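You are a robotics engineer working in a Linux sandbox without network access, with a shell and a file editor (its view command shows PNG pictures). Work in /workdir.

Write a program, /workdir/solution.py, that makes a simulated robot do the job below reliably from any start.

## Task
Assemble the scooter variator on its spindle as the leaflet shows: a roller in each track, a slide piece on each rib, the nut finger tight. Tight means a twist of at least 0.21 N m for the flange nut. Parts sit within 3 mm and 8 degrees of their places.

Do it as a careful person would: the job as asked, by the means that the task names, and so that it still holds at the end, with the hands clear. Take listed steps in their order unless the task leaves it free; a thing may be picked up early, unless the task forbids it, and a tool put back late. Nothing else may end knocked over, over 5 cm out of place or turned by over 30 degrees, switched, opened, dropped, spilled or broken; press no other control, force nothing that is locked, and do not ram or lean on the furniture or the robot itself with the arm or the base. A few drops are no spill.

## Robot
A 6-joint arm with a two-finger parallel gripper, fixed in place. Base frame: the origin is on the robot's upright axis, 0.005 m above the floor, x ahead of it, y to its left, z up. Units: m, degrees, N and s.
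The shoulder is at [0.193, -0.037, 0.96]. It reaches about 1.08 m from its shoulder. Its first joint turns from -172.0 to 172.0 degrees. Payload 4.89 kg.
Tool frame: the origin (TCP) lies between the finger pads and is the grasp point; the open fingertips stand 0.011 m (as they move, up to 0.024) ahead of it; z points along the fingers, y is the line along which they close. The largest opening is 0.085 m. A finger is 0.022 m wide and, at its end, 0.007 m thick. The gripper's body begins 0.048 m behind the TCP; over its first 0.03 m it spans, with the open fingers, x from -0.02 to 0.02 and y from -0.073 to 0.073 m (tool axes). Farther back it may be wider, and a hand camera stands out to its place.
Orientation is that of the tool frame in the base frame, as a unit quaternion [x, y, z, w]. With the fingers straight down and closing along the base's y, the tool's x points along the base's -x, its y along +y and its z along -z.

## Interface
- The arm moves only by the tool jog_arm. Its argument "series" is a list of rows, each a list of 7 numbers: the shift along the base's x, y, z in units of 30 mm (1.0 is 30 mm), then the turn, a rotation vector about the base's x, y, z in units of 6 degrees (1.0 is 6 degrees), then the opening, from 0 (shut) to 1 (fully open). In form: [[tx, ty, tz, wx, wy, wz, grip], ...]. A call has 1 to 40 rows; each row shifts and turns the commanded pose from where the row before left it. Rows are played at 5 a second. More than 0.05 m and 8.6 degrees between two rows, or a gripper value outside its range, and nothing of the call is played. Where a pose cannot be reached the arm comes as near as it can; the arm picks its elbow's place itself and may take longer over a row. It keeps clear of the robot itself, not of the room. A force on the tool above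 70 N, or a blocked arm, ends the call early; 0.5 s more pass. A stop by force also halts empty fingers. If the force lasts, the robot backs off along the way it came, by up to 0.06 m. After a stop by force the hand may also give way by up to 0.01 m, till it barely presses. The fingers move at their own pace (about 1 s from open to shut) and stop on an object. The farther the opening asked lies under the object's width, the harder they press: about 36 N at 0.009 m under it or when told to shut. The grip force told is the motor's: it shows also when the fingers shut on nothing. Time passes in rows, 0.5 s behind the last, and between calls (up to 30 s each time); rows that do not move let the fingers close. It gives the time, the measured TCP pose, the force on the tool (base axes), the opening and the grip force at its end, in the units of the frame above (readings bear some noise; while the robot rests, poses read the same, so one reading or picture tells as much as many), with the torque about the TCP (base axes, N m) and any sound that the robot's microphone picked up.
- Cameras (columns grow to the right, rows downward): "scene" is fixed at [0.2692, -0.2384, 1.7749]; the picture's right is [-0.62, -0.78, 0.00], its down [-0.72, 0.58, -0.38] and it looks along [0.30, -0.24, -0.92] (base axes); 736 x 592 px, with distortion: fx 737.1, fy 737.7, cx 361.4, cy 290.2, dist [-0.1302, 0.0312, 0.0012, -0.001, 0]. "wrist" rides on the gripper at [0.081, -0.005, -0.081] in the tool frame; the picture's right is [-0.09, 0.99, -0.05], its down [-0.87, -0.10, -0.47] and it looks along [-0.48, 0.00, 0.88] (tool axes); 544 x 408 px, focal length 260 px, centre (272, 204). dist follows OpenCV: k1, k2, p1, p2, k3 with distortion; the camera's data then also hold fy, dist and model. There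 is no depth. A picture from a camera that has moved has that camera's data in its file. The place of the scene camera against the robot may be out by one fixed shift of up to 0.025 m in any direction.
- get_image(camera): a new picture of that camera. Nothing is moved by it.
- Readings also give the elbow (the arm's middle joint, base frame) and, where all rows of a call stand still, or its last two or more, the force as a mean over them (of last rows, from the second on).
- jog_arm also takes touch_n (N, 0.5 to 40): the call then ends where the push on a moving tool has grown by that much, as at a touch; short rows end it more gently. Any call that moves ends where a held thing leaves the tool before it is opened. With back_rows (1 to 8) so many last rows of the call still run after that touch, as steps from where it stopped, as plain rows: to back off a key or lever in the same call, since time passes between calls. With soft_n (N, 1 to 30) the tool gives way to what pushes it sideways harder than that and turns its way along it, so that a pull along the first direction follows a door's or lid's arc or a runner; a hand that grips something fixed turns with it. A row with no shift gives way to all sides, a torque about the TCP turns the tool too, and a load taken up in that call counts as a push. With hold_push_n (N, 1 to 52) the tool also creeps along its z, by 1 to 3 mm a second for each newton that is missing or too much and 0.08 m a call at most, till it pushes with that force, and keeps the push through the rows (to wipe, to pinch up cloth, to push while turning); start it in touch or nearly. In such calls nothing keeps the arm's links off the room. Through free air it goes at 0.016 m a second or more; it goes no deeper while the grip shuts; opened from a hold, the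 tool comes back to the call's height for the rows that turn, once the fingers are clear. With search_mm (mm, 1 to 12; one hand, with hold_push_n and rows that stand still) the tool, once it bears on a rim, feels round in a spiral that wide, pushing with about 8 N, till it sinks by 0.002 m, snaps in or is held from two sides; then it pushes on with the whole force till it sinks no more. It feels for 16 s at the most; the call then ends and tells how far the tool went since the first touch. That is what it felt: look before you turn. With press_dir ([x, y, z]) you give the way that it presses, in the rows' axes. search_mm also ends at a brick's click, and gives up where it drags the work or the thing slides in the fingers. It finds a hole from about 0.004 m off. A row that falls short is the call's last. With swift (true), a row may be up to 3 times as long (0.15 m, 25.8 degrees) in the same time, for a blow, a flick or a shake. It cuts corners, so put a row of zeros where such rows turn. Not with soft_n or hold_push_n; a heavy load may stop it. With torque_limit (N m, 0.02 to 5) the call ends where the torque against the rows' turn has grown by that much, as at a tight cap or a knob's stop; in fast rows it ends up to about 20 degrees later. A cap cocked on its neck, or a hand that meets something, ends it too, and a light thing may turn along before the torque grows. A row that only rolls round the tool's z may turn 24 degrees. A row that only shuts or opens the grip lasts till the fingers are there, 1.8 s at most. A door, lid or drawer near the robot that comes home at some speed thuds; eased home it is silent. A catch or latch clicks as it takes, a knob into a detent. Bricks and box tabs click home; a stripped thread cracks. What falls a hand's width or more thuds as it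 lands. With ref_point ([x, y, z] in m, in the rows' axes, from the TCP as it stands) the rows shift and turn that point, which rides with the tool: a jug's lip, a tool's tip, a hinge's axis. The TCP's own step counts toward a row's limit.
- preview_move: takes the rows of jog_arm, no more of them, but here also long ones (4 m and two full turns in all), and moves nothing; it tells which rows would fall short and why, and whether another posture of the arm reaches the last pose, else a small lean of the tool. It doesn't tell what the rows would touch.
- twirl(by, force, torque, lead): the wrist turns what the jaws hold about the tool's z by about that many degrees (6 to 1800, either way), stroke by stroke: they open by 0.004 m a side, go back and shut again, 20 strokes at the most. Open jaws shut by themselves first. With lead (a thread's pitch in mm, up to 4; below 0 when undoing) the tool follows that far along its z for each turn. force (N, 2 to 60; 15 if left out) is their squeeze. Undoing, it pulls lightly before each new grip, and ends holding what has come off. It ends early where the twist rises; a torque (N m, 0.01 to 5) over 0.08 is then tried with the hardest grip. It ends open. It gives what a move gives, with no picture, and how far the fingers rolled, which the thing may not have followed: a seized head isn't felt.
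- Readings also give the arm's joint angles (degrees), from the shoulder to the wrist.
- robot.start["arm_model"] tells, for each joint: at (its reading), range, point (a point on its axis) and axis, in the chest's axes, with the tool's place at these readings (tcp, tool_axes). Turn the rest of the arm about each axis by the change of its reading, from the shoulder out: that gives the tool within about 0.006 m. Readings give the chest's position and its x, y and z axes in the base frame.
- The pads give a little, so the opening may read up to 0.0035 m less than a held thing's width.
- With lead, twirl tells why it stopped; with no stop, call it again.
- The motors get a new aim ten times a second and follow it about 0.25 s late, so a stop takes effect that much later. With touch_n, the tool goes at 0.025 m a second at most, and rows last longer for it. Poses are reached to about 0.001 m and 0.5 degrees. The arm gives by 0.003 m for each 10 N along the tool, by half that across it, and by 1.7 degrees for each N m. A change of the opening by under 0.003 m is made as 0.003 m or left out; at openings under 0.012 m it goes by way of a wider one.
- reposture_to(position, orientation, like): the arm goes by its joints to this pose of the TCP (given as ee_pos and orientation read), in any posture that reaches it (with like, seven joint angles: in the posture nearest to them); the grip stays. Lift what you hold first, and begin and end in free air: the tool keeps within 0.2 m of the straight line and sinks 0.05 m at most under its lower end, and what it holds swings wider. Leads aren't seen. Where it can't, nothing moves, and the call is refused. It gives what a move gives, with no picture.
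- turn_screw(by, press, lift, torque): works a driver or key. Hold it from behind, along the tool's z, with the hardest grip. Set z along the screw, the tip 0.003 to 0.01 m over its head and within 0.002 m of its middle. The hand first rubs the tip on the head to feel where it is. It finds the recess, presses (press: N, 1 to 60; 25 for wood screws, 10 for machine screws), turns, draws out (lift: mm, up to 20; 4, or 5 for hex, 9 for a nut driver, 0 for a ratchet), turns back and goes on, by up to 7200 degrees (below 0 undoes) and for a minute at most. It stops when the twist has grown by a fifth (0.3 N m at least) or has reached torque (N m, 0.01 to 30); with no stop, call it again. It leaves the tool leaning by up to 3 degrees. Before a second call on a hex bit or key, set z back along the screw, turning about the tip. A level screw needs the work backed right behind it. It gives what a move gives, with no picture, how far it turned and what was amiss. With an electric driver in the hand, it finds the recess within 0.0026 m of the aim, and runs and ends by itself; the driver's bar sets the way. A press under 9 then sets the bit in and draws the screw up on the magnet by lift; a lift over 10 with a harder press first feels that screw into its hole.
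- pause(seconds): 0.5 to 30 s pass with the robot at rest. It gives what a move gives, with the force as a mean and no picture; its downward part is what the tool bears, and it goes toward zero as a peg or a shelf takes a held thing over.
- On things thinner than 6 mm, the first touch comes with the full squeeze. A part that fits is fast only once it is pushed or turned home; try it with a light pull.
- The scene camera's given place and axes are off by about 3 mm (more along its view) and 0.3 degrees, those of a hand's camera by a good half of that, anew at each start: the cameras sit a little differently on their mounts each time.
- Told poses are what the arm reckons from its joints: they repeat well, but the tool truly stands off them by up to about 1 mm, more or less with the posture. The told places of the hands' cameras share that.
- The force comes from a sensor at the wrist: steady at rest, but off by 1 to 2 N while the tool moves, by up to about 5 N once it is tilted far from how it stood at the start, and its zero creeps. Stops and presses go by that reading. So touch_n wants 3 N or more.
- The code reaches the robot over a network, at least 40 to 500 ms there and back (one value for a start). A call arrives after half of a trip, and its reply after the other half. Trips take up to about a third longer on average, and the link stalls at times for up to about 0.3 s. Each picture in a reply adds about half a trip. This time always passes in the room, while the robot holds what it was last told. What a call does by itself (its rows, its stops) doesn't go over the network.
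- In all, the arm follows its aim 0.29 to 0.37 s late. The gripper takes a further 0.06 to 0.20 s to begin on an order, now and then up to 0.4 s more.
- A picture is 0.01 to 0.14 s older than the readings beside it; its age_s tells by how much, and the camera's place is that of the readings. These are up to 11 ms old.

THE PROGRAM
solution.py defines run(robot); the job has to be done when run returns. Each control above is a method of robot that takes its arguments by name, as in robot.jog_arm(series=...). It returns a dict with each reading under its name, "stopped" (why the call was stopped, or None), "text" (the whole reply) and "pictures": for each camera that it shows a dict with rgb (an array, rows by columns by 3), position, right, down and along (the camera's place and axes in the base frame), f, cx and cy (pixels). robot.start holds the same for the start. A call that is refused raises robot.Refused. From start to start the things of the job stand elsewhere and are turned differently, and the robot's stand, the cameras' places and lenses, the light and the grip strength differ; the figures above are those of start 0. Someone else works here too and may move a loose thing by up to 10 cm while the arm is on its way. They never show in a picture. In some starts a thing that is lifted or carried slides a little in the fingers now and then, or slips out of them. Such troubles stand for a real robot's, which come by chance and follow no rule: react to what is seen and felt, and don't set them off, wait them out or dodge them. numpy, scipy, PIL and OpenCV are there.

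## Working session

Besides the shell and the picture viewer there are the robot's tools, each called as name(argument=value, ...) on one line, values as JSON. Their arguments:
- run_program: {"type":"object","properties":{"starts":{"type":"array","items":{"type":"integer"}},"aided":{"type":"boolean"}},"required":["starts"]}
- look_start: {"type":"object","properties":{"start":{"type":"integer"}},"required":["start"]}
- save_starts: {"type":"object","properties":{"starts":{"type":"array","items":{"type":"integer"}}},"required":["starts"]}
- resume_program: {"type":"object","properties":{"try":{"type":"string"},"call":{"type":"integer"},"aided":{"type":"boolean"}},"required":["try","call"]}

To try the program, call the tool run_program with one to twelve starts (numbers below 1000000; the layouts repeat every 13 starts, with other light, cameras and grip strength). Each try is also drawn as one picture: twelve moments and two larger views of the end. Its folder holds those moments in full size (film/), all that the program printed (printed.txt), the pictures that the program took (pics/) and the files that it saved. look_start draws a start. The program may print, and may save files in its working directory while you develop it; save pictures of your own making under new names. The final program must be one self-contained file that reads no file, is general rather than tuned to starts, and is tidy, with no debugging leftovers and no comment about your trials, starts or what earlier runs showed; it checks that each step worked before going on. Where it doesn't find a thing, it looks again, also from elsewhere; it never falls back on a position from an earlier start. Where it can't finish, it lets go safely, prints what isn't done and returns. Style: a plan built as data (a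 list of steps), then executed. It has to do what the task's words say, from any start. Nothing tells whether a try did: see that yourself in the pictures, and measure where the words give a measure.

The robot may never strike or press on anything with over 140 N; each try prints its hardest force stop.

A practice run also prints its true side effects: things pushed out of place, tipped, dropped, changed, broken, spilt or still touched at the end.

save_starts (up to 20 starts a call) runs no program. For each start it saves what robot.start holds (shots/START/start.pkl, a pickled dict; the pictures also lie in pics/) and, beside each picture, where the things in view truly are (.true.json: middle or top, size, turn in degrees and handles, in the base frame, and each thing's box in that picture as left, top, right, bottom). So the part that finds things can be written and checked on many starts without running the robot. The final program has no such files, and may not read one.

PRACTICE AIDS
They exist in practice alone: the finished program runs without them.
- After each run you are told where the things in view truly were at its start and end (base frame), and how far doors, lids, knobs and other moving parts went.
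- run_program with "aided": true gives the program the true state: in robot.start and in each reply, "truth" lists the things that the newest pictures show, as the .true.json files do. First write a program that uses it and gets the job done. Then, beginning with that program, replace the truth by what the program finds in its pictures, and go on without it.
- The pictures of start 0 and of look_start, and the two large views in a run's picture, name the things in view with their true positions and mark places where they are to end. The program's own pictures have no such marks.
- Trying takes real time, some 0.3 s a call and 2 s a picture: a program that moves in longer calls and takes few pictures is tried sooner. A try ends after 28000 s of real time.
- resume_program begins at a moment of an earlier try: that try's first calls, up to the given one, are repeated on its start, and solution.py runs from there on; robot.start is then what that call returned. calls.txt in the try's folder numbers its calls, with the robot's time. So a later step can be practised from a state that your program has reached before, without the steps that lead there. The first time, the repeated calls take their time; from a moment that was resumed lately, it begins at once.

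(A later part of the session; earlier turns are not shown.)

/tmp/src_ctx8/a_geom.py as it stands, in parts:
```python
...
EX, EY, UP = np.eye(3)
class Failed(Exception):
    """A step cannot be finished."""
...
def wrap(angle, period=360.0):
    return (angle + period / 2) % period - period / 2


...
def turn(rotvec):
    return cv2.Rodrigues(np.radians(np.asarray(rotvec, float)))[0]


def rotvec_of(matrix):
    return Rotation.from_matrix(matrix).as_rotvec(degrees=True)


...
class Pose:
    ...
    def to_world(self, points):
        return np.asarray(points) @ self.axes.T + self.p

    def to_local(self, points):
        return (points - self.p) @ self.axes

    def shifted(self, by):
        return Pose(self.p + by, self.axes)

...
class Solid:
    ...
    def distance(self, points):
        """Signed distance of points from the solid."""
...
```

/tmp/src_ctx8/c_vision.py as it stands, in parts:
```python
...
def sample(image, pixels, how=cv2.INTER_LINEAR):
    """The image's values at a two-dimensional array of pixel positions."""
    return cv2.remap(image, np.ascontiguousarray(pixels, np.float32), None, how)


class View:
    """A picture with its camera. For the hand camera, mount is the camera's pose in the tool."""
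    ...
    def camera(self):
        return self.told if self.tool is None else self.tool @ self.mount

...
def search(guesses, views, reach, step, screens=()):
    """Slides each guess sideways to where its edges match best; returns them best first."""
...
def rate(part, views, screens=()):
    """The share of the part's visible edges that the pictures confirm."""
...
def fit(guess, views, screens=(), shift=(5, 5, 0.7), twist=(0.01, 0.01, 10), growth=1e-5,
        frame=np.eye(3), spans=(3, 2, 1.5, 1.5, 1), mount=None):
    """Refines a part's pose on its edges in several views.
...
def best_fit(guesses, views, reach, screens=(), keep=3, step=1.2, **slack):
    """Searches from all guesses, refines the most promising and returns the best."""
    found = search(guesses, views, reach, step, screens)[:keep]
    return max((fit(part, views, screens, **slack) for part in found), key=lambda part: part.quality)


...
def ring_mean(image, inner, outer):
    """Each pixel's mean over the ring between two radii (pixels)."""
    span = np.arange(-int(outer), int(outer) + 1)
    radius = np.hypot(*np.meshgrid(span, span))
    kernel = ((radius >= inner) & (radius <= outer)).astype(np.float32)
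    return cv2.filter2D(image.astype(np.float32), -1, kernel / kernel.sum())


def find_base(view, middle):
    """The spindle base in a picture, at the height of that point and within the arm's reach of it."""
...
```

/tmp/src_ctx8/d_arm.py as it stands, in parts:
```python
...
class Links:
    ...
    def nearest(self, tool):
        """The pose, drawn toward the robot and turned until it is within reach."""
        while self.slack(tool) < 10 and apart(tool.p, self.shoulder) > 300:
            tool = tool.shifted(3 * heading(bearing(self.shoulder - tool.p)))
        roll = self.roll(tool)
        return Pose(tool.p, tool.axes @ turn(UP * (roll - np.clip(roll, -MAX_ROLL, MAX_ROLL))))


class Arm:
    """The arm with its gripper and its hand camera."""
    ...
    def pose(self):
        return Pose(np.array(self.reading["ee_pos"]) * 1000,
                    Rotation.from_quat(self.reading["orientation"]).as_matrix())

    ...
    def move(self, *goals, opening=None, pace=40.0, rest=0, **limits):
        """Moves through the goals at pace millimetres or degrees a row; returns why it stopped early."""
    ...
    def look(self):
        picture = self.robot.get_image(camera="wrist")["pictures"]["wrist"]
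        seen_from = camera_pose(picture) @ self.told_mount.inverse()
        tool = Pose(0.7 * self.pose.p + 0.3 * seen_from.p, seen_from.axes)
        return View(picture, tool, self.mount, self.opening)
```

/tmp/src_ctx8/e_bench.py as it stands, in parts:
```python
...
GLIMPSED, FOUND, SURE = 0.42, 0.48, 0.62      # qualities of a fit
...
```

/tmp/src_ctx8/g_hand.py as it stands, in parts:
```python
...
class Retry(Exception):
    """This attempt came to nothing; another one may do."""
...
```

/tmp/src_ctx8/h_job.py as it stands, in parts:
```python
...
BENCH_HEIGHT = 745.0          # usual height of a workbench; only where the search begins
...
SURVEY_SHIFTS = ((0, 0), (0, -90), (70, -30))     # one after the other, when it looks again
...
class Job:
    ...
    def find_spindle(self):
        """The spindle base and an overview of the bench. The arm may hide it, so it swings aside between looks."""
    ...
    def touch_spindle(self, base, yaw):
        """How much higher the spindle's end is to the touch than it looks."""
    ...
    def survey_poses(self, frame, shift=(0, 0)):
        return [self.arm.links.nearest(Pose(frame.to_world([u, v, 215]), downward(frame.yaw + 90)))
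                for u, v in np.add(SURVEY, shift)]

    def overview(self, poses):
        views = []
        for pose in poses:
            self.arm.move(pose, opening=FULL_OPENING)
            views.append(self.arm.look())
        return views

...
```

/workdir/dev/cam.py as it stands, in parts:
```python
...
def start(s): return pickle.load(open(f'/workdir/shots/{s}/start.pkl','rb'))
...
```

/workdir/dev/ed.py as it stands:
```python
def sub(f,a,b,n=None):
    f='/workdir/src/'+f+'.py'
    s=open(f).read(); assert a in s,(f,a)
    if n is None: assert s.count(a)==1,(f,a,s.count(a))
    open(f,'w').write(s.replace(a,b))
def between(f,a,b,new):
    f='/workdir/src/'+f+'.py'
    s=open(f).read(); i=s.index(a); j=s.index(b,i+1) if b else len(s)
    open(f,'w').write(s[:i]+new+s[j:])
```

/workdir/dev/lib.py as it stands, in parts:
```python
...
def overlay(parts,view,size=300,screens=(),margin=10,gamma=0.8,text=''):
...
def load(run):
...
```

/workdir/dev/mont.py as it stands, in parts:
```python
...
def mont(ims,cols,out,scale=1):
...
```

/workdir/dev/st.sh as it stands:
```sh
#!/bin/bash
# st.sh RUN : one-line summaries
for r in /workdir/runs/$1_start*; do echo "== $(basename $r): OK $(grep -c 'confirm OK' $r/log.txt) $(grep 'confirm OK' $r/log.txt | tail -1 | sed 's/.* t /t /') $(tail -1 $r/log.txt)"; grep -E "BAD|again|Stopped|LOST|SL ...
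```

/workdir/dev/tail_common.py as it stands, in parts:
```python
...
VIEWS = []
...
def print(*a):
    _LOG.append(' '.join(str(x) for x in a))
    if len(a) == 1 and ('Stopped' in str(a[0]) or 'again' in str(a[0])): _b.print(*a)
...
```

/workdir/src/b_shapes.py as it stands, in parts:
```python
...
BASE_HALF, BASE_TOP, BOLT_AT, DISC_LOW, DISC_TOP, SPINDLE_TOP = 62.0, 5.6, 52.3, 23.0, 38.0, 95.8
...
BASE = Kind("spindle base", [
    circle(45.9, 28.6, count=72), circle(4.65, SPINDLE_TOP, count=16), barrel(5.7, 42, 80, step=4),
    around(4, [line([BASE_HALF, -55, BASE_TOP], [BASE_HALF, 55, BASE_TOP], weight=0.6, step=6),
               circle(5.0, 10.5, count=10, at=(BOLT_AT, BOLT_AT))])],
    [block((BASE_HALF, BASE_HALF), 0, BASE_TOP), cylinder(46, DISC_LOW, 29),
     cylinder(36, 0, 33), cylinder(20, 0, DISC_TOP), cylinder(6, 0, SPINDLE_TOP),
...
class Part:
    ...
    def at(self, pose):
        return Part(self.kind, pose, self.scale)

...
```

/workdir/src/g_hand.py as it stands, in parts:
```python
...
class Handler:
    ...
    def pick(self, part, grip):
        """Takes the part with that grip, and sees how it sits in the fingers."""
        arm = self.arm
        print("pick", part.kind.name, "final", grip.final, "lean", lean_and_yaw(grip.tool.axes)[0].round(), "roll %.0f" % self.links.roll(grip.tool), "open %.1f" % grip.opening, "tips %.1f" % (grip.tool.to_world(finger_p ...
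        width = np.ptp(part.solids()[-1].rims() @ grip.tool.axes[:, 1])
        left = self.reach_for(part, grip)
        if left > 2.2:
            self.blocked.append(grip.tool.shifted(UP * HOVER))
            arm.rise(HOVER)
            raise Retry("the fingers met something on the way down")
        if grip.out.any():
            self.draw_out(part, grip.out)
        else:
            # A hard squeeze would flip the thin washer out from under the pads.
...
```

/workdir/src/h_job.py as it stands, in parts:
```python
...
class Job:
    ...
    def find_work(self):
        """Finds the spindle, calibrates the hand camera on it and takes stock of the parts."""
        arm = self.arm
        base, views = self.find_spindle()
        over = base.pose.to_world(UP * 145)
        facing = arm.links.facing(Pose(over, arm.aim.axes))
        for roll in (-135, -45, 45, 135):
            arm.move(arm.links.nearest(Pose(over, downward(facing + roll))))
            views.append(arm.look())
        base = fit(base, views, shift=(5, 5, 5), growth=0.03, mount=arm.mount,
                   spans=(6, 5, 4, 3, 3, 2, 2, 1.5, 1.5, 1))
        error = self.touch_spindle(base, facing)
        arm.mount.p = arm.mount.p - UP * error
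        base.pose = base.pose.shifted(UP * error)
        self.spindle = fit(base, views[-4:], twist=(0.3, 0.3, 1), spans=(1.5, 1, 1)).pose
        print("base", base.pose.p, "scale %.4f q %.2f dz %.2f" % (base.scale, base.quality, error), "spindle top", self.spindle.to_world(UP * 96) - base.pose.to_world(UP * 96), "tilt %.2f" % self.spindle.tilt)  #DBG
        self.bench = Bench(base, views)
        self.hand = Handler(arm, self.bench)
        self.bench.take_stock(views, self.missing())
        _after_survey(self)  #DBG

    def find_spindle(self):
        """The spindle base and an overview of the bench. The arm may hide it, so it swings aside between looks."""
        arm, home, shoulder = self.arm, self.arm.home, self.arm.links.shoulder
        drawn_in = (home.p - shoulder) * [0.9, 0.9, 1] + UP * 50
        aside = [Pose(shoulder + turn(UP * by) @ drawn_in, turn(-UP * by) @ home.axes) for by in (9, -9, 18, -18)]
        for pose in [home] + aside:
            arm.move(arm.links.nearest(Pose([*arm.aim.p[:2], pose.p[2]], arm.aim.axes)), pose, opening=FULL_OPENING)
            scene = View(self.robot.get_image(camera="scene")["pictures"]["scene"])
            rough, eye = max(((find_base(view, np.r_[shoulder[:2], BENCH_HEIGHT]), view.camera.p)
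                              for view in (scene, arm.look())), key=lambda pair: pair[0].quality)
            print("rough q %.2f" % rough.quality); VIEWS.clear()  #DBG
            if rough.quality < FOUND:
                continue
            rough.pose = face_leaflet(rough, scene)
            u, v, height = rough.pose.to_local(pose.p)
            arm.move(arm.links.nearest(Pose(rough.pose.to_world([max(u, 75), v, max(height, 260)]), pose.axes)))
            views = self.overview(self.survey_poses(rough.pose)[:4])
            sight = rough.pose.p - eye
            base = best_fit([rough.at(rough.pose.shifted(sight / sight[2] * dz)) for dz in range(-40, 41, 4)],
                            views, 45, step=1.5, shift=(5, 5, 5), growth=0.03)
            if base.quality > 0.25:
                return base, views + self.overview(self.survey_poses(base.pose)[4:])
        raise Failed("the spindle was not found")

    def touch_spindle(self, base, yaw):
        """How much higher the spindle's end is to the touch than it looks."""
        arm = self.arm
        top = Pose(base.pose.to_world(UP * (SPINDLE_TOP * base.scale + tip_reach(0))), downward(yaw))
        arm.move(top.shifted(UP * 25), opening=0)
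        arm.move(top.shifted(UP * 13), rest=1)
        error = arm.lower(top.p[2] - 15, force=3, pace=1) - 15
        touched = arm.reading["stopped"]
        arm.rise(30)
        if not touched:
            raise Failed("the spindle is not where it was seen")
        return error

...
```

```bash
cd /workdir && cat runs/038_start104/log.txt; tail -8 runs/038_start104/calls.txt | cut -c1-250; N=30 dev/st.sh 038 | cut -c1-170
```

```text
rough q 0.78
Stopped: the spindle is not where it was seen
Not done: find the spindle and the parts; clear the spindle base; drive bush onto the spindle; sliding pulley over the bush; roller 1 into a track; roller 2 into a track; roller 3 into a track; roller 4 into a track; roller 5 into a track; roller 6 into a track; count the rollers; ramp plate over the ribs; slide piece 1 onto a rib; slide piece 2 onto a rib; slide piece 3 onto a rib; count the slide pieces; thrust washer onto the spindle; flange nut on and finger tight; take the hand clear
real 34 s, cpu 8 s
21 30.2 s jog_arm
22 30.2 s get_image
23 33.1 s jog_arm
24 33.2 s get_image
25 37.7 s jog_arm
26 38.7 s jog_arm
27 45.0 s jog_arm
28 46.2 s jog_arm
== 038_start101: OK 14 t 1057.7 real 819 s, cpu 81 s
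  set down [  15.   -105.      7.29] left 1.0 lean [0. 0. 0.] drop 0.3
  in hand 22 [-0.16  0.04  2.72] [-0.    0.02 -0.18] q 0.26 0.74 px 2.5 open 25.2 SLID
  in hand 42 [-0.18  0.    1.71] [ 0.   -0.02 -0.62] q 0.14 0.79 px 1.5 open 12.1 SLID
roller 6 into a track: the roller is not where it was seen; trying again
LOST stopped in row 5: the held thing left the tool; the commanded pose is now the measured one 524.9 [-136.73   33.13   78.23]
ramp plate over the ribs: the part slipped out of the fingers; trying again
  set down [-105.    -15.      7.84] left 0.7 lean [0. 0. 0.] drop 0.0
LOST stopped in row 9: the held thing left the tool; the commanded pose is now the measured one 598.6 [-100.97   34.32  142.63]
ramp plate over the ribs: the part slipped out of the fingers; trying again
== 038_start102: OK 14 t 1017.8 real 744 s, cpu 67 s
  set down [285.   105.     7.46] left 1.0 lean [ 9. -5.  0.] drop 0.3
  set down [-120.   -105.      6.52] left 0.5 lean [  0. -10.   0.] drop -0.2
LOST stopped in row 5: the held thing left the tool; the commanded pose is now the measured one 708.7 [122.23  10.57  89.01]
slide piece 3 onto a rib: the part slipped out of the fingers; trying again
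== 038_start103: OK 14 t 1084.1 real 824 s, cpu 70 s
  set down [ -30.   -120.      7.65] left 0.9 lean [0. 0. 0.] drop 0.2
ramp plate over the ribs: the ramp plate is not where it was seen; trying again
  set down [-135.      0.      6.74] left 0.5 lean [  3. -10.   0.] drop -0.1
== 038_start104: OK 0  real 34 s, cpu 8 s
Stopped: the spindle is not where it was seen
== 038_start105: OK 14 t 1484.1 real 1119 s, cpu 176 s
drive bush onto the spindle: the drive bush is not where it was seen; trying again
  in hand 94 [-0.68  0.01  2.86] [-0.    0.88  0.06] q 0.14 0.61 px 1.7 open 9.2 SLID
   NOTE heard thud 893.2
LOST stopped in row 13: the held thing left the tool; the commanded pose is now the measured one 893.2 [ 28.76  -1.29 126.12]
thrust washer onto the spindle: the part slipped out of the fingers; trying again
  set down [  45.   -120.      1.36] left 1.0 lean [0. 0. 0.] drop 0.8
LOST stopped in row 7: the held thing left the tool; the commanded pose is now the measured one 984.7 [ 33.68 -83.9  108.42]
thrust washer onto the spindle: the part slipped out of the fingers; trying again
thrust washer onto the spindle: the thrust washer is not where it was seen; trying again
  search seat again washer [143, 144] q 0.00 [ 0.26  0.01 84.63] tilt 8
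thrust washer onto the spindle: the thrust washer is not where it was seen; trying again
thrust washer onto the spindle: the thrust washer is not where it was seen; trying again
== 038_start106: OK 14 t 853.0 real 698 s, cpu 60 s
  set down [ -75.   -105.      8.26] left 0.7 lean [0. 0. 0.] drop 0.0
  in hand 107 [ 0.02  0.05 -1.6 ] [ 0.01 -0.21 -0.46] q 0.21 0.67 px 2.1 open 18.8 SLID
== 038_start107: OK 14 t 833.1 real 659 s, cpu 56 s
== 038_start108: OK 14 t 934.3 real 771 s, cpu 106 s
  set down [ 45.  120.    8.4] left 0.1 lean [6. 8. 0.] drop -0.6
  confirm BAD  piece [87, 88] q 0.70 [ 1.45 -0.94  2.32] lean 2.8 r 34.7 z 77.1 t 655.6
== 038_start109: OK 14 t 1110.5 real 834 s, cpu 66 s
  set down [ -45.  -105.     7.5] left 0.8 lean [0. 0. 0.] drop 0.0
  set down [ -60.   -135.      6.59] left 7.0 lean [  4. -20.   0.] drop 6.3
  in hand 95 [ 0.   -0.    1.81] [ 0.   -1.68 -0.04] q 0.21 0.60 px 2.0 open 9.6 SLID
== 038_start110: OK 14 t 1197.4 real 909 s, cpu 122 s
LOST stopped in row 5: the held thing left the tool; the commanded pose is now the measured one 92.5 [ -27.48 -140.26   84.55]
drive bush onto the spindle: the part slipped out of the fingers; trying again
   STOP stopped in row 3: it sank and bears again, or is held from two sides; the commanded pose is now the measured o 195.6
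  search [ 1.58 -0.82  1.22] stopped in row 3: it sank and bears again, or is held from two sides; the commanded pose is now the measured one
LOST stopped in row 13: the held thing left the tool; the commanded pose is now the measured one 485.3 [119.25 116.65  78.85]
roller 6 into a track: the part slipped out of the fingers; trying again
  set down [150.   105.     7.52] left -0.1 lean [-48.  -3.   0.] drop 1.1
  set down [-135.    -90.      6.62] left 0.3 lean [ 3. -9.  0.] drop -0.5
LOST stopped in row 8: the force on the tool changed by as much as was asked; the commanded pose now lies on the row's line, as far along as the tool 
thrust washer onto the spindle: the part slipped out of the fingers; trying again
thrust washer onto the spindle: the arm was stopped on its way; trying again
thrust washer onto the spindle: the thrust washer is not where it was seen; trying again
  search seat again washer [139, 140] q 0.72 [ 0.11  0.56 87.24] tilt 3
== 038_start111: OK 14 t 968.8 real 770 s, cpu 62 s
LOST stopped in row 20: the held thing left the tool; the commanded pose is now the measured one 392.0 [-74.63  79.77  84.75]
roller 6 into a track: the part slipped out of the fingers; trying again
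   STOP stopped in row 3: it sank and bears again, or is held from two sides; the commanded pose is now the measured o 736.0
  search [-0.74 -0.24  4.02] stopped in row 3: it sank and bears again, or is held from two sides; the commanded pose is now the measured one
  in hand 105 [0.74 0.35 1.31] [ 0.   -7.84  0.47] q 0.29 0.47 px 2.5 open 24.6 SLID
== 038_start112: OK 14 t 1076.3 real 829 s, cpu 76 s
  set down [-105.    15.     7.9] left 0.6 lean [0. 0. 0.] drop -0.1
   STOP stopped in row 3: it sank and bears again, or is held from two sides; the commanded pose is now the measured o 168.9
  search [-0.64 -0.37  0.53] stopped in row 3: it sank and bears again, or is held from two sides; the commanded pose is now the measured one
LOST stopped in row 5: the force on the tool changed by as much as was asked; the commanded pose now lies on the row's line, as far along as the tool 
roller 4 into a track: the part slipped out of the fingers; trying again
  set down [ 60.   105.     7.35] left 0.0 lean [-8. 47.  0.] drop 6.5
  set down [195.   120.     7.35] left 1.1 lean [ 8. -5.  0.] drop 0.4
  set down [120.   120.     6.47] left 0.7 lean [-4.  9.  0.] drop -0.0
  set down [195.  120.    7.9] left 0.4 lean [10.  2.  0.] drop -0.3
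  set down [195.   120.     6.22] left 0.2 lean [10. -3.  0.] drop -0.5
```

```bash
cd /workdir/dev && cat > t_104.py <<'E'
from lib import *
d=load('038_start104'); V=d['views']; print(len(V)); 
for v in V: print(v.index, v.tool.p)
mont([cv2.resize(v.rgb[...,::-1],(380,285)) for v in V],4,'/workdir/v/a.png')
print(d['mount'].p)
E
python3 t_104.py; sed -n '/^def find_base/,$p' ../src/c_vision.py
```

```text
10
0 [ 384.83 -519.07  960.07]
1 [ 474.17 -639.26  959.87]
2 [ 622.34 -527.45  960.27]
3 [ 532.06 -407.82  959.86]
4 [ 676.77 -253.35  967.41]
5 [ 766.53 -373.41  967.44]
6 [ 678.53 -439.64  896.83]
7 [ 678.78 -439.63  896.85]
8 [ 678.78 -439.77  896.65]
9 [ 678.57 -439.55  896.81]
[ 79.1    3.67 -84.39]
def find_base(view, middle):
    """The spindle base in a picture, at the height of that point and within the arm's reach of it."""
    cell = 4.0
    span = np.arange(-1000, 1000, cell)
    ground = middle + np.dstack(np.broadcast_arrays(*np.meshgrid(span, span), 0))
    pixels = view.project(ground + UP * 30)
    rgb = np.log(sample(view.rgb, pixels) + 10.0)
    grey, blue = rgb.mean(2), rgb[..., 2] - rgb[..., 0]
    disc, rim = (10 / cell, 40 / cell), (49 / cell, 60 / cell)
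    mottle = np.sqrt(np.maximum(ring_mean(grey ** 2, *disc) - ring_mean(grey, *disc) ** 2, 0))
    score = (ring_mean(grey, *disc) - np.maximum(ring_mean(grey, *rim), ring_mean(grey, 65 / cell, 95 / cell))
             - mottle + ring_mean(blue, *rim) - ring_mean(blue, 90 / cell, 110 / cell))
    score[ring_mean(sample(view.free, pixels, cv2.INTER_NEAREST), 0, 110 / cell) < 0.9] = score.min()
    return max((best_fit([Part(BASE, Pose(ground[at], turn(UP * yaw)), scale)
                          for yaw in range(0, 90, 5) for scale in (0.92, 0.96, 1, 1.04, 1.08)],
                         [view], 16, step=2, growth=0.03, shift=(5, 5, 0.01))
                for at in peaks(score, 40 / cell, 10)), key=lambda part: part.quality)


def face_leaflet(base, view):
    """The square base's pose, with its y axis turned away from the robot and toward the white leaflet."""
    def whiteness(pose):
        patch = pose.to_world([[x, y, 0] for x in range(-100, 200, 15) for y in range(200, 380, 15)])
        return np.mean(view.colours(patch).min(1) ** 2) * (pose.p @ pose.axes[:, 1] > 0)

    return max((base.pose @ Pose([0, 0, 0], turn(UP * by)) for by in (0, 90, 180, 270)), key=whiteness)
```

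View /workdir/v/a.png

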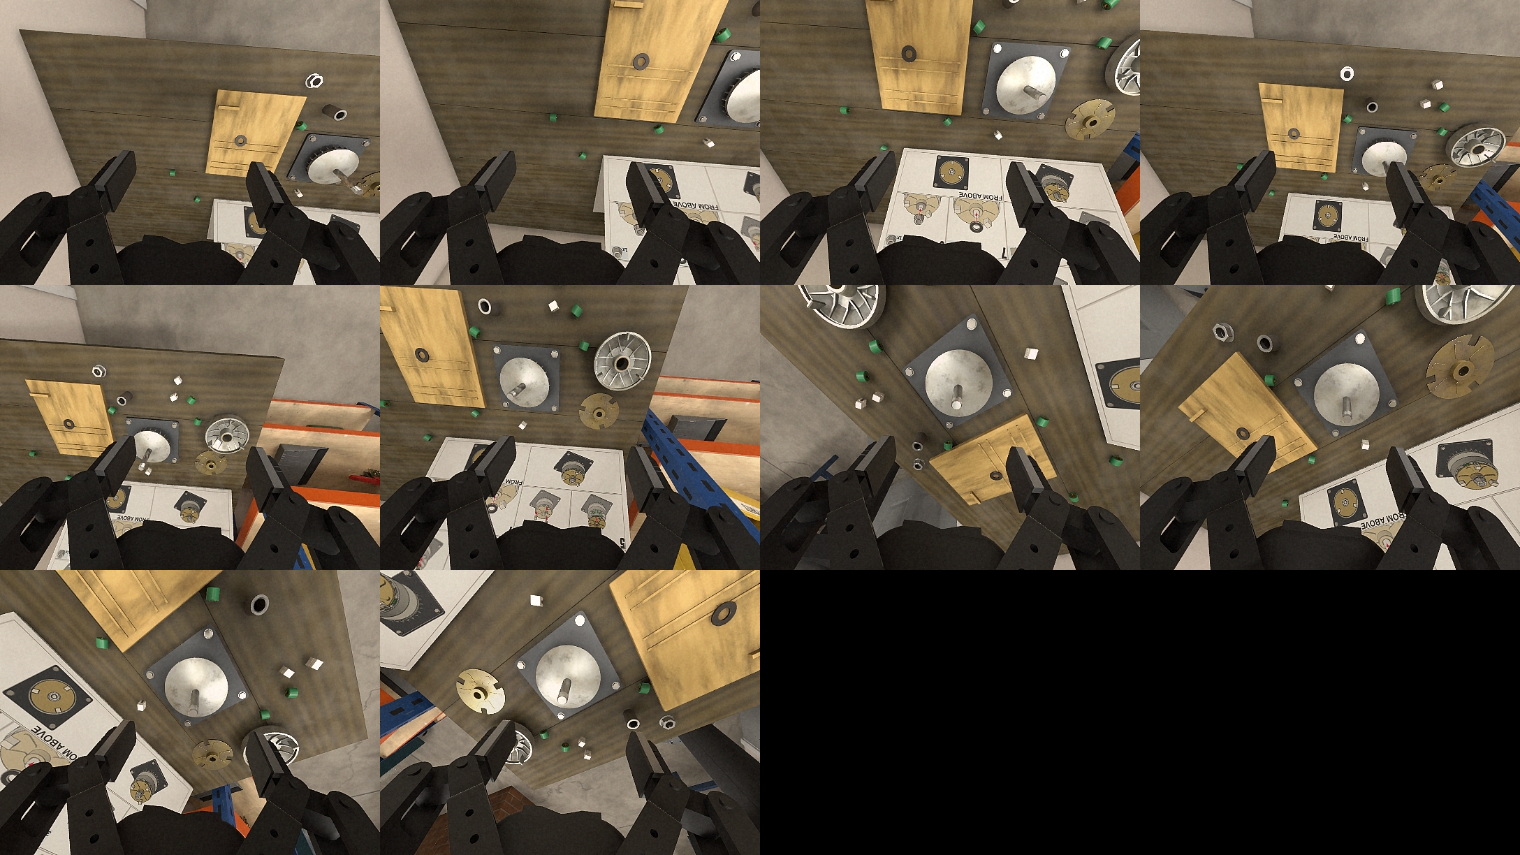

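```bash
cd /workdir/dev && sed -n '/^class View/,/^def hidden/p' ../src/c_vision.py | head -60; cat > t_104.py <<'E'
from lib import *
raw=pickle.load(open('/workdir/runs/038_start104/views.pkl','rb'))
print([x['f'] for x in raw['views']][:2], raw['views'][0]['mount'][0], raw['mount'][0], rotvec_of(raw['mount'][1]@raw['views'][0]['mount'][1].T))
d=load('038_start104'); V=d['views']; ref=load('037_start0')['base']; print('ref',ref.pose.p,ref.scale,ref.pose.yaw)
m=d['mount']; m.p,m.axes=[np.array(a) for a in raw['views'][0]['mount']]
for dz in (-10,0,8,16):
    b=best_fit([ref.at(ref.pose.shifted(UP*dz))],V[:4],15,step=1.5,shift=(5,5,5),growth=0.03); print(dz,b.pose.p,b.scale,b.quality)
b=best_fit([ref],V[:4],15,step=1.5,shift=(5,5,5),growth=0.03)
for k in range(3):
    b=fit(b,V,shift=(5,5,5),growth=0.03,mount=m,spans=(6,5,4,3,3,2,2,1.5,1.5,1)); print(b.pose.p,b.scale,b.quality,m.p,rotvec_of(m.axes@raw['views'][0]['mount'][1].T),[round(rate(b,[v]),2) for v in V])
mont([overlay(b,v,300) for v in V],5,'/workdir/v/a.png')
E
python3 t_104.py; grep -h "^base" ../runs/0{25,28,38}_start*/log.txt | sed -E 's/base \[.*\] scale/scale/' | cut -c1-40 | tr '\n' '|'
```

```text
class View:
    """A picture with its camera. For the hand camera, mount is the camera's pose in the tool."""

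    def __init__(self, picture, tool=None, mount=None, opening=FULL_OPENING):
        self.rgb = picture["rgb"]
        self.focal = np.array([picture["f"], picture.get("fy") or picture["f"]], float)
        self.middle = np.array([picture["cx"], picture["cy"]]) - 0.5
        self.distortion = picture.get("dist")
        self.told = camera_pose(picture)
        self.tool, self.mount = tool, mount
        self.free = np.zeros(self.rgb.shape[:2], np.uint8)
        self.free[3:-3, 3:-3] = 1
        if tool is not None:
            self._mask_fingers(opening)

    @property
    def camera(self):
        return self.told if self.tool is None else self.tool @ self.mount

    def _mask_fingers(self, opening):
        for side, slab in itertools.product((-1, 1), finger_slabs(opening)[:-1]):
            corners = [[x * (half + 1), side * y, z + 0.5] for z, half, inner, outer in slab
                       for x in (-1, 1) for y in (inner - 1, outer + 1.5)]
            self.free = self.free_beside(self.tool.to_world(corners))

    def free_beside(self, corners):
        """The picture's free area, less what a body with those corners covers."""
        return cv2.fillConvexPoly(self.free.copy(), cv2.convexHull(np.int32(self.project(corners).round())), 0)

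    def project(self, points):
        q = self.camera.to_local(points)
        flat = np.clip(q[..., :2] / np.maximum(q[..., 2:], 1e-3), -4, 4)
        if self.distortion is not None:
            k1, k2, p1, p2, k3 = self.distortion
            x, y = flat[..., 0], flat[..., 1]
            r2 = x * x + y * y
            gain = 1 + r2 * (k1 + r2 * (k2 + r2 * k3))
            bent = np.stack([x * gain + 2 * p1 * x * y + p2 * (r2 + 2 * x * x),
                             y * gain + 2 * p2 * x * y + p1 * (r2 + 2 * y * y)], -1)
            flat = np.where(r2[..., None] < 2, bent, flat)
        return flat * self.focal + self.middle

    def shows(self, points):
        """Which points fall in the picture and beside the fingers."""
        return sample(self.free, self.project(np.atleast_2d(points))[None], cv2.INTER_NEAREST)[0] > 0

    def window(self, pixels, margin, colour):
        """Gradients (x, y) around the pixels, with the window's corner."""
        size = np.array(self.rgb.shape[1::-1])
        low = np.clip(pixels.min(0) - margin, 0, size - 8).astype(int)
        high = np.clip(pixels.max(0) + margin, low + 8, size).astype(int)
        cut = np.s_[low[1]:high[1], low[0]:high[0]]
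        mix = CHANNELS if colour is None else np.array([colour, [0] * 3, [0] * 3], np.float32)
        image = cv2.GaussianBlur(self.rgb[cut].astype(np.float32) @ mix.T, (0, 0), 0.7)
        free = self.free[cut][..., None]
        return cv2.Scharr(image, -1, 1, 0) / 32 * free, cv2.Scharr(image, -1, 0, 1) / 32 * free, low

    def colours(self, points):
        return sample(self.rgb, self.project(points)[None])[0].astype(float)

[226.9, 226.9] [ 74.6    3.17 -84.39] [ 79.1    3.67 -84.39] [ 0.2  -0.78  0.17]
ref [ 692.38 -441.13  734.39] 1.005995499103703 -143.55904429199464
-10 [ 693.99 -439.59  733.2 ] 1.0094401465507448 0.8540932902828016
0 [ 693.88 -439.56  733.38] 1.009178473979041 0.856567483335369
8 [ 693.83 -439.57  733.45] 1.0092739101896513 0.8553130411193843
16 [ 685.14 -433.52  748.52] 0.9918859763100261 0.3081055993698444
[ 691.94 -440.59  735.74] 1.0037336382743616 0.8510534509164601 [ 75.99   1.77 -84.39] [-0.17 -0.16  0.21] [np.float64(0.82), np.float64(0.9), np.float64(0.71), np.float64(0.85), np.float64(0.88), np.float64(0.87), np.float64(0.84), np.float64(0.84), np.float64(0.84), np.float64(0.86)]
[ 691.94 -440.59  735.75] 1.00371517462754 0.8505046982465656 [ 76.     1.77 -84.39] [-0.17 -0.16  0.21] [np.float64(0.82), np.float64(0.9), np.float64(0.71), np.float64(0.85), np.float64(0.88), np.float64(0.87), np.float64(0.84), np.float64(0.84), np.float64(0.84), np.float64(0.86)]
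[ 691.94 -440.59  735.75] 1.003717401649217 0.8504891593248647 [ 76.     1.77 -84.39] [-0.17 -0.16  0.21] [np.float64(0.82), np.float64(0.9), np.float64(0.71), np.float64(0.85), np.float64(0.88), np.float64(0.86), np.float64(0.84), np.float64(0.84), np.float64(0.84), np.float64(0.86)]
scale 1.0100 q 0.79 dz 1.45 spindle top |scale 0.9740 q 0.82 dz -4.62 spindle top|scale 1.0335 q 0.84 dz 2.02 spindle top |scale 1.0353 q 0.85 dz 0.31 spindle top |scale 1.0049 q 0.86 dz -2.84 spindle top|scale 1.0104 q 0.85 dz 2.84 spindle top |scale 1.0220 q 0.85 dz 2.13 spindle top |scale 0.9865 q 0.85 dz 1.87 spindle top |scale 1.0258 q 0.88 dz 3.75 spindle top |scale 0.9793 q 0.84 dz -0.96 spindle top|scale 0.9751 q 0.87 dz -0.83 spindle top|scale 1.0485 q 0.77 dz 0.80 spindle top |scale 0.9826 q 0.79 dz 0.07 spindle top |scale 0.9997 q 0.83 dz -1.73 spindle top|scale 1.0251 q 0.84 dz -5.39 spindle top|scale 1.0065 q 0.84 dz -0.83 spindle top|scale 1.0337 q 0.86 dz -3.77 spindle top|scale 1.0036 q 0.86 dz -2.04 spindle top|scale 0.9869 q 0.85 dz -0.37 spindle top|scale 0.9801 q 0.85 dz -0.07 spindle top|scale 0.9955 q 0.86 dz -1.80 spindle top|scale 1.0291 q 0.79 dz -0.29 spindle top|scale 0.9738 q 0.81 dz -1.05 spindle top|scale 1.0328 q 0.87 dz -4.49 spindle top|scale 1.0352 q 0.83 dz -0.18 spindle top|scale 1.0503 q 0.78 dz 2.59 spindle top |scale 1.0061 q 0.86 dz 0.15 spindle top |scale 1.0106 q 0.85 dz -2.54 spindle top|scale 1.0252 q 0.78 dz -1.14 spindle top|scale 0.9871 q 0.82 dz 1.42 spindle top |
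```

```bash
cd /workdir/dev && ls ../runs/038_start104/pics | head -8; cat ../runs/038_start104/pics/*scene.json | head -c 700; echo; cat t_scene.py; sed -n 1,30p cam.py
```

```text
000_scene.json
000_scene.png
000_wrist.json
000_wrist.png
002_scene.json
002_scene.png
003_wrist.json
003_wrist.png
{"position": [0.9102, 0.3192, 1.0961], "right": [-0.9134, 0.407, 0.0], "down": [0.0967, 0.2169, -0.9714], "along": [-0.3954, -0.8873, -0.2375], "f": 658.3, "cx": 364.0, "cy": 313.1, "fy": 657.7, "dist": [-0.0719, 0.0255, 0.0007, 0.0004, 0], "model": "radial", "age_s": 0.125}{"position": [0.9102, 0.3192, 1.0961], "right": [-0.9134, 0.407, 0.0], "down": [0.0967, 0.2169, -0.9714], "along": [-0.3954, -0.8873, -0.2375], "f": 658.3, "cx": 364.0, "cy": 313.1, "fy": 657.7, "dist": [-0.0719, 0.0255, 0.0007, 0.0004, 0], "model": "radial", "age_s": 0.112}
from lib import *
import lib
S=sorted((int(s) for s in os.listdir('/workdir/shots') if os.path.exists(f'/workdir/shots/{s}/start.pkl')),key=lambda s:(s%13,s))
for s in S[int(sys.argv[1])::2]:
    class R: start=start(s)
    arm=Arm(R); v=View(R.start['pictures']['scene']); w=View(R.start['pictures']['wrist'],arm.pose,arm.mount); mid=np.r_[arm.links.shoulder[:2],745]
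    qs=[]; _bf=best_fit
    def bf(*a,**k):
        r=_bf(*a,**k); qs.append(r.quality); return r
    lib.best_fit=bf; b=find_base(v,mid); lib.best_fit=_bf; bw=find_base(w,mid)
    best=max(b,bw,key=lambda p:p.quality); f=face_leaflet(best,[v,w])
    def wh(pose,view):
        patch = pose.to_world([[x, y, 0] for x in range(-100, 200, 15) for y in range(200, 380, 15)])
        return int(np.mean(view.colours(patch).min(1) ** 2)/1000*(pose.p @ pose.axes[:, 1] > 0))
    W=[[wh(f@Pose([0,0,0],turn(UP*a)),x) for a in (0,90,270)] for x in (v,w)]
    print(s%13,s,'q %.2f #%d wq %.2f'%(b.quality,np.argmax(qs),bw.quality),f.p[:2].round(),round(f.yaw),W[0][0],max(W[0][1:]),'|',W[1][0],max(W[1][1:]),'tcp',f.to_local(arm.pose.p).round(),'r %.0f'%apart(arm.pose.p,arm.links.shoulder))
import numpy as np,cv2,pickle,json
def proj(p,X):
    d=np.asarray(X,float)-p['position']
    z=d@p['along']; x=d@p['right']/z; y=d@p['down']/z
    if p.get('dist') is not None:
        k1,k2,p1,p2,k3=p['dist']; r2=x*x+y*y; k=1+r2*(k1+r2*(k2+r2*k3))
        x,y=x*k+2*p1*x*y+p2*(r2+2*x*x),y*k+p1*(r2+2*y*y)+2*p2*x*y
    u=np.stack([p['f']*x+p['cx'],p.get('fy',p['f'])*y+p['cy']],-1)
    u[z<0.01]=-1e4
    return u
def top(p,c,z,half,res):
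    n=int(2*half/res); t=(np.arange(n)-n/2+.5)*res
    X=np.stack(np.broadcast_arrays(c[0]-t[:,None],c[1]-t[None,:],z),-1)
    u=proj(p,X).astype(np.float32)-0.5
    return cv2.remap(p['rgb'],u[...,0],u[...,1],cv2.INTER_CUBIC)[...,::-1].copy()
def start(s): return pickle.load(open(f'/workdir/shots/{s}/start.pkl','rb'))
def truth(s): return json.load(open(f'/workdir/shots/{s}/pics/000_scene.true.json'))['things']
```

```bash
cd /workdir/dev && cat > t_104.py <<'E'
from lib import *
def pic(run,name):
    j=json.load(open(f'/workdir/runs/{run}/pics/{name}.json')); j={k:np.array(v) if isinstance(v,list) else v for k,v in j.items()}
    j['rgb']=cv2.imread(f'/workdir/runs/{run}/pics/{name}.png')[...,::-1].copy(); return j
run='038_start104'
raw=pickle.load(open(f'/workdir/runs/{run}/views.pkl','rb'))
d=load(run); V=d['views']; m=d['mount']; m.p,m.axes=[np.array(a) for a in raw['views'][0]['mount']]
sc=View(pic(run,'002_scene')); rough=find_base(sc,np.array([193,-37,745.])); print(rough.pose.p,rough.scale,rough.quality,rough.pose.yaw)
sight=rough.pose.p-sc.camera.p; print(sight/sight[2])
for p in search([rough.at(rough.pose.shifted(sight / sight[2] * dz)) for dz in range(-40, 41, 4)],V[:4],45,1.5)[:6]: print(p.pose.p,p.quality,fit(p,V[:4],shift=(5,5,5),growth=0.03).quality)
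mont([sc.rgb[...,::-1].copy(),overlay(rough,sc,400)],2,'/workdir/v/a.png')
E
python3 t_104.py
```

```text
[ 682.67 -482.82  745.  ] 1.0476087671344523 0.7804273368314946 36.92138284308097
[0.65 2.28 1.  ]
[ 682.26 -436.18  749.  ] 0.1579833903435789 0.2912141329514867
[ 658.54 -431.27  761.  ] 0.14691292631986894 0.20767682498634496
[ 671.35 -430.05  753.  ] 0.1468430997539447 0.22761471939274308
[ 664.94 -429.91  757.  ] 0.14437062017301627 0.237147187998896
[ 652.13 -432.64  765.  ] 0.1376157590621264 0.19221495796470908
[ 684.17 -437.82  745.  ] 0.12923951819165747 0.39896773149861
```

View /workdir/v/a.png

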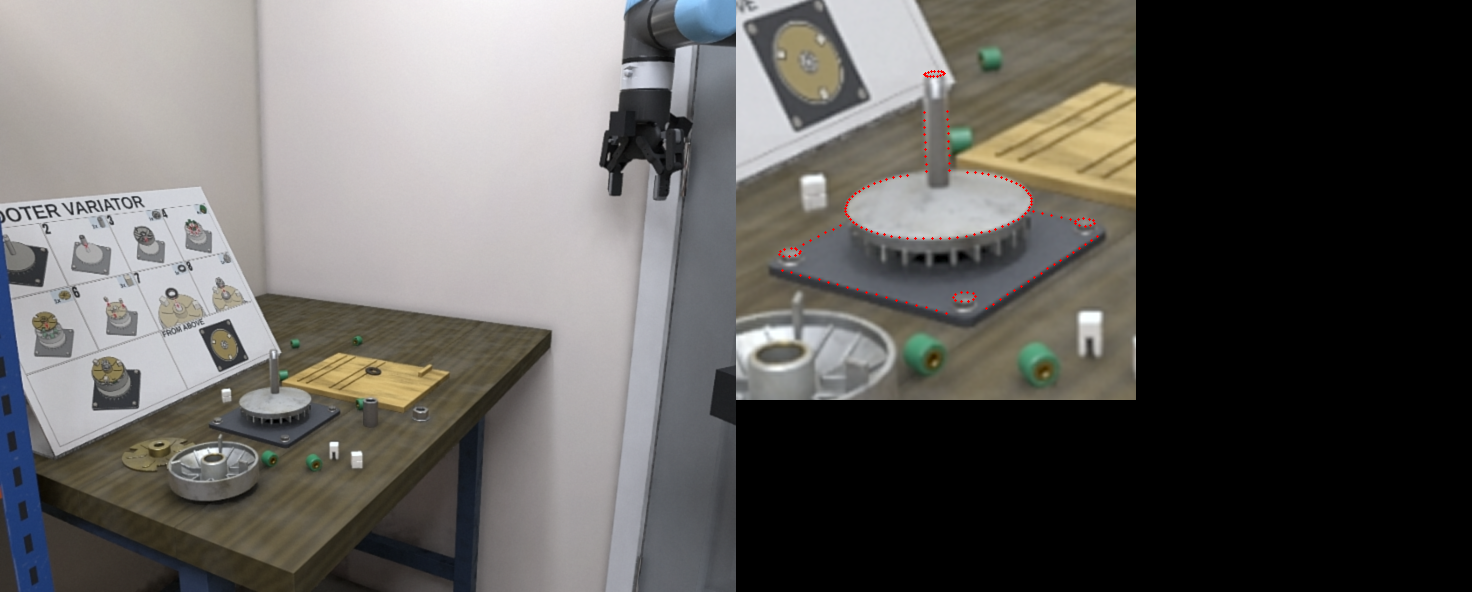

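```bash
cd /workdir/dev && python3 - <<'E'
from ed import *
sub('c_vision','''def face_leaflet(base, view):''','''def sight_base(views, middle):
    """The base as the clearest of the views shows it, and from where that is."""
    return max(((find_base(view, middle), view.camera.p) for view in views), key=lambda pair: pair[0].quality)


def locate_base(views, rough):
    """The base near that rough pose. One view gives the line of sight to it, the others its distance."""
    seen, eye = sight_base(views, rough.p)
    axes = turn(UP * (rough.yaw + wrap(seen.pose.yaw - rough.yaw, 90)))
    guesses = [Part(BASE, Pose(eye + (seen.pose.p - eye) * ratio, axes), seen.scale * ratio)
               for ratio in np.linspace(0.85, 1.15, 31)]
    return best_fit(guesses, views, 4, shift=(5, 5, 5), growth=0.03)


def face_leaflet(base, view):''')
between('h_job','''            rough, eye = max(((find_base''','''        raise Failed("the spindle was not found")''','''            seen, _ = sight_base([scene, arm.look()], np.r_[shoulder[:2], BENCH_HEIGHT])
            print("rough q %.2f" % seen.quality); VIEWS.clear()  #DBG
            if seen.quality < FOUND:
                continue
            rough = face_leaflet(seen, scene)
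            u, v, height = rough.to_local(pose.p)
            arm.move(arm.links.nearest(Pose(rough.to_world([max(u, 75), v, max(height, 260)]), pose.axes)))
            views = self.overview(self.survey_poses(rough)[:4])
            base = locate_base(views, rough)
            print("located q %.2f" % base.quality, base.pose.to_local(rough.p))  #DBG
            if base.quality > FOUND:
                return base, views + self.overview(self.survey_poses(base.pose)[4:])
''')
sub('h_job','''        arm = self.arm
        base, views = self.find_spindle()
''','''        arm = self.arm
        arm.mount = arm.told_mount.shifted(0)
        base, views = self.find_spindle()
''')
sub('h_job','''        error = self.touch_spindle(base, facing)
''','''        if base.quality < FOUND:
            raise Retry("the spindle does not look the same from all sides")
        error = self.touch_spindle(base, facing)
''')
sub('h_job','raise Failed("the spindle is not where it was seen")','raise Retry("the spindle is not where it was seen")')
E
cat > t_locate.py <<'E'
from lib import *
import lib
runs=sorted(os.path.basename(os.path.dirname(f)) for f in glob.glob('/workdir/runs/0*/views.pkl') if f[14:17] in ('017','018','025','028','038'))
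out=[]
for run in runs[int(sys.argv[1])::2]:
    raw=pickle.load(open(f'/workdir/runs/{run}/views.pkl','rb'))
    d=load(run); V=d['views'][:4]; m=d['mount']; m.p,m.axes=[np.array(a) for a in raw['views'][0]['mount']]
    ref=d.get('base') or load('037_start0')['base']
    rough=Pose([ref.pose.p[0]+40,ref.pose.p[1]-50,745],turn(UP*(ref.pose.yaw+5))); t=time.process_time()
    qs=[]; _f=find_base
    def fb(*a):
        r=_f(*a); qs.append(round(float(r.quality),2)); return r
    lib.find_base=fb; b=locate_base(V,rough); lib.find_base=_f
    out.append('%s q%.2f e%.0f n%d'%(run[9:],b.quality,np.linalg.norm(b.pose.p-ref.pose.p),sum(q>0.55 for q in qs)))
print(' | '.join(out),time.process_time()-t)
E
(python3 t_locate.py 0 & python3 t_locate.py 1; wait)
```

```text
15 q0.80 e2 n2 | 19 q0.80 e3 n1 | 21 q0.81 e5 n1 | 23 q0.86 e4 n2 | 16 q0.81 e4 n2 | 19 q0.82 e3 n1 | 22 q0.82 e2 n1 | 24 q0.81 e4 n2 | 40 q0.79 e5 n1 | 42 q0.86 e3 n3 | 44 q0.84 e3 n2 | 46 q0.83 e4 n2 | 48 q0.89 e6 n1 | 1028 q0.84 e2 n3 | 49 q0.81 e5 n2 | 51 q0.81 e7 n2 | 54 q0.83 e5 n1 | 60 q0.83 e1 n2 | 102 q0.85 e2 n2 | 104 q0.86 e2 n1 | 106 q0.86 e6 n2 | 108 q0.78 e4 n1 | 110 q0.78 e2 n2 | 112 q0.80 e3 n3 12.308465837000028Traceback (most recent call last):
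  File "/workdir/dev/t_locate.py", line 7, in <module>
    d=load(run); V=d['views'][:4]; m=d['mount']; m.p,m.axes=[np.array(a) for a in raw['views'][0]['mount']]
                                                                                  ~~~~~~~~~~~~^^^
IndexError: list index out of range
```

```bash
cd /workdir/dev && python3 - <<'E'
from ed import *
sub('c_vision','''    rgb = np.log(sample(view.rgb, pixels) + 10.0)
    grey, blue''','''    rgb, free = np.log(sample(view.rgb, pixels) + 10.0), sample(view.free, pixels, cv2.INTER_NEAREST) > 0
    rgb[~free] = np.median(rgb[free], 0)
    grey, blue''')
sub('c_vision','''score[ring_mean(sample(view.free, pixels, cv2.INTER_NEAREST), 0, 110 / cell) < 0.9] = score.min()''','''score[ring_mean(free, 0, BASE_HALF / cell) < 0.6] = score.min()''')
sub('h_job','''        for pose in [home] + aside:
''','''        shifts = itertools.cycle(SURVEY_SHIFTS)
        for pose in [home] + aside:
''')
sub('h_job','self.survey_poses(rough)[:4]','self.survey_poses(rough, next(shifts))[:4]')
E
sed -i "s/^    d=load(run); V=d/    if len(raw['views'])<4: continue\n    d=load(run); V=d/; s/out.append('%s q%.2f e%.0f n%d'%(run\[9:\],/out.append('%.2f e%.0f n%d'%(/" t_locate.py
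cat > t_scene.py <<'E'
from lib import *
import lib
S=sorted((int(s) for s in os.listdir('/workdir/shots') if os.path.exists(f'/workdir/shots/{s}/start.pkl')),key=lambda s:(s%13,s))
R_={}
for s in [s for s in S if s%13%2==int(sys.argv[1])]:
    class R: start=start(s)
    arm=Arm(R); v=View(R.start['pictures']['scene']); w=View(R.start['pictures']['wrist'],arm.pose,arm.mount); mid=np.r_[arm.links.shoulder[:2],745]
    qs=[]; _bf=best_fit
    def bf(*a,**k):
        r=_bf(*a,**k); qs.append(r.quality); return r
    lib.best_fit=bf; b=find_base(v,mid); lib.best_fit=_bf; bw=find_base(w,mid)
    R_.setdefault(s%13,[]).append('%.2f#%d/%.2f'%(b.quality,np.argmax(qs),bw.quality))
for k,v in R_.items(): print(k,' '.join(v))
E
(python3 t_locate.py 0 & python3 t_locate.py 1; wait)
```

```text
0.84 e3 n4 | 0.81 e5 n4 | 0.82 e2 n4 | 0.81 e2 n4 | 0.87 e2 n4 | 0.84 e2 n3 | 0.83 e1 n4 | 0.85 e4 n4 | 0.78 e2 n4 | 0.85 e6 n4 | 0.71 e6 n4 | 0.85 e3 n4 | 0.84 e2 n4 | 0.74 e4 n4 | 0.82 e3 n4 | 0.84 e3 n4 | 0.85 e4 n3 | 0.84 e3 n4 | 0.78 e0 n4 | 0.81 e1 n4 | 0.81 e3 n4 | 0.85 e2 n4 | 0.75 e3 n4 15.016252173999987
0.80 e2 n4 | 0.80 e3 n4 | 0.81 e5 n4 | 0.86 e4 n4 | 0.81 e4 n4 | 0.82 e3 n4 | 0.82 e2 n4 | 0.81 e4 n3 | 0.79 e5 n3 | 0.86 e3 n4 | 0.84 e3 n4 | 0.83 e4 n4 | 0.89 e6 n4 | 0.84 e2 n4 | 0.81 e5 n3 | 0.81 e7 n4 | 0.83 e5 n4 | 0.83 e1 n4 | 0.85 e2 n4 | 0.86 e2 n3 | 0.86 e6 n4 | 0.78 e4 n4 | 0.78 e2 n3 | 0.80 e3 n4 14.995229152000036
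```

```bash
cd /workdir/dev && (python3 t_scene.py 0 > /tmp/s0 & python3 t_scene.py 1 > /tmp/s1; wait); cat /tmp/s0 /tmp/s1
```

```text
0 0.86#0/0.77 0.86#1/0.91 0.88#0/0.84 0.90#0/0.20 0.89#0/0.86 0.80#0/0.79
2 0.82#0/0.82 0.89#0/0.84 0.86#0/0.82 0.88#0/0.80 0.89#0/0.73 0.86#0/0.24
4 0.86#0/0.87 0.87#0/0.79 0.83#0/0.73 0.86#0/0.33 0.83#0/0.85 0.86#0/0.84 0.84#0/0.27
6 0.86#0/0.83 0.87#0/0.15 0.84#0/0.82 0.86#0/0.80 0.88#0/0.75 0.88#1/0.26
8 0.86#0/0.82 0.88#0/0.86 0.89#0/0.73 0.86#0/0.86 0.86#0/0.27 0.89#0/0.62
10 0.88#0/0.79 0.87#0/0.77 0.89#0/0.81 0.77#1/0.72 0.86#0/0.76 0.89#0/0.74
12 0.85#0/0.78 0.83#0/0.81 0.85#0/0.79 0.82#0/0.27 0.84#0/0.76 0.82#0/0.70
1 0.89#0/0.82 0.86#0/0.88 0.87#0/0.32 0.86#0/0.25 0.31#7/0.88 0.86#0/0.24
3 0.88#1/0.89 0.83#0/0.27 0.90#0/0.82 0.89#0/0.86 0.87#0/0.29 0.83#0/0.78
5 0.89#0/0.85 0.89#1/0.82 0.85#0/0.28 0.83#0/0.80
7 0.88#0/0.70 0.88#0/0.79 0.84#0/0.72 0.86#0/0.28 0.87#0/0.83 0.85#0/0.79
9 0.88#0/0.81 0.87#0/0.81 0.87#0/0.87 0.87#0/0.27 0.86#0/0.86 0.85#0/0.86 0.89#0/0.22
11 0.85#0/0.75 0.86#0/0.76 0.86#1/0.30 0.85#0/0.84 0.87#0/0.78 0.85#0/0.83
```

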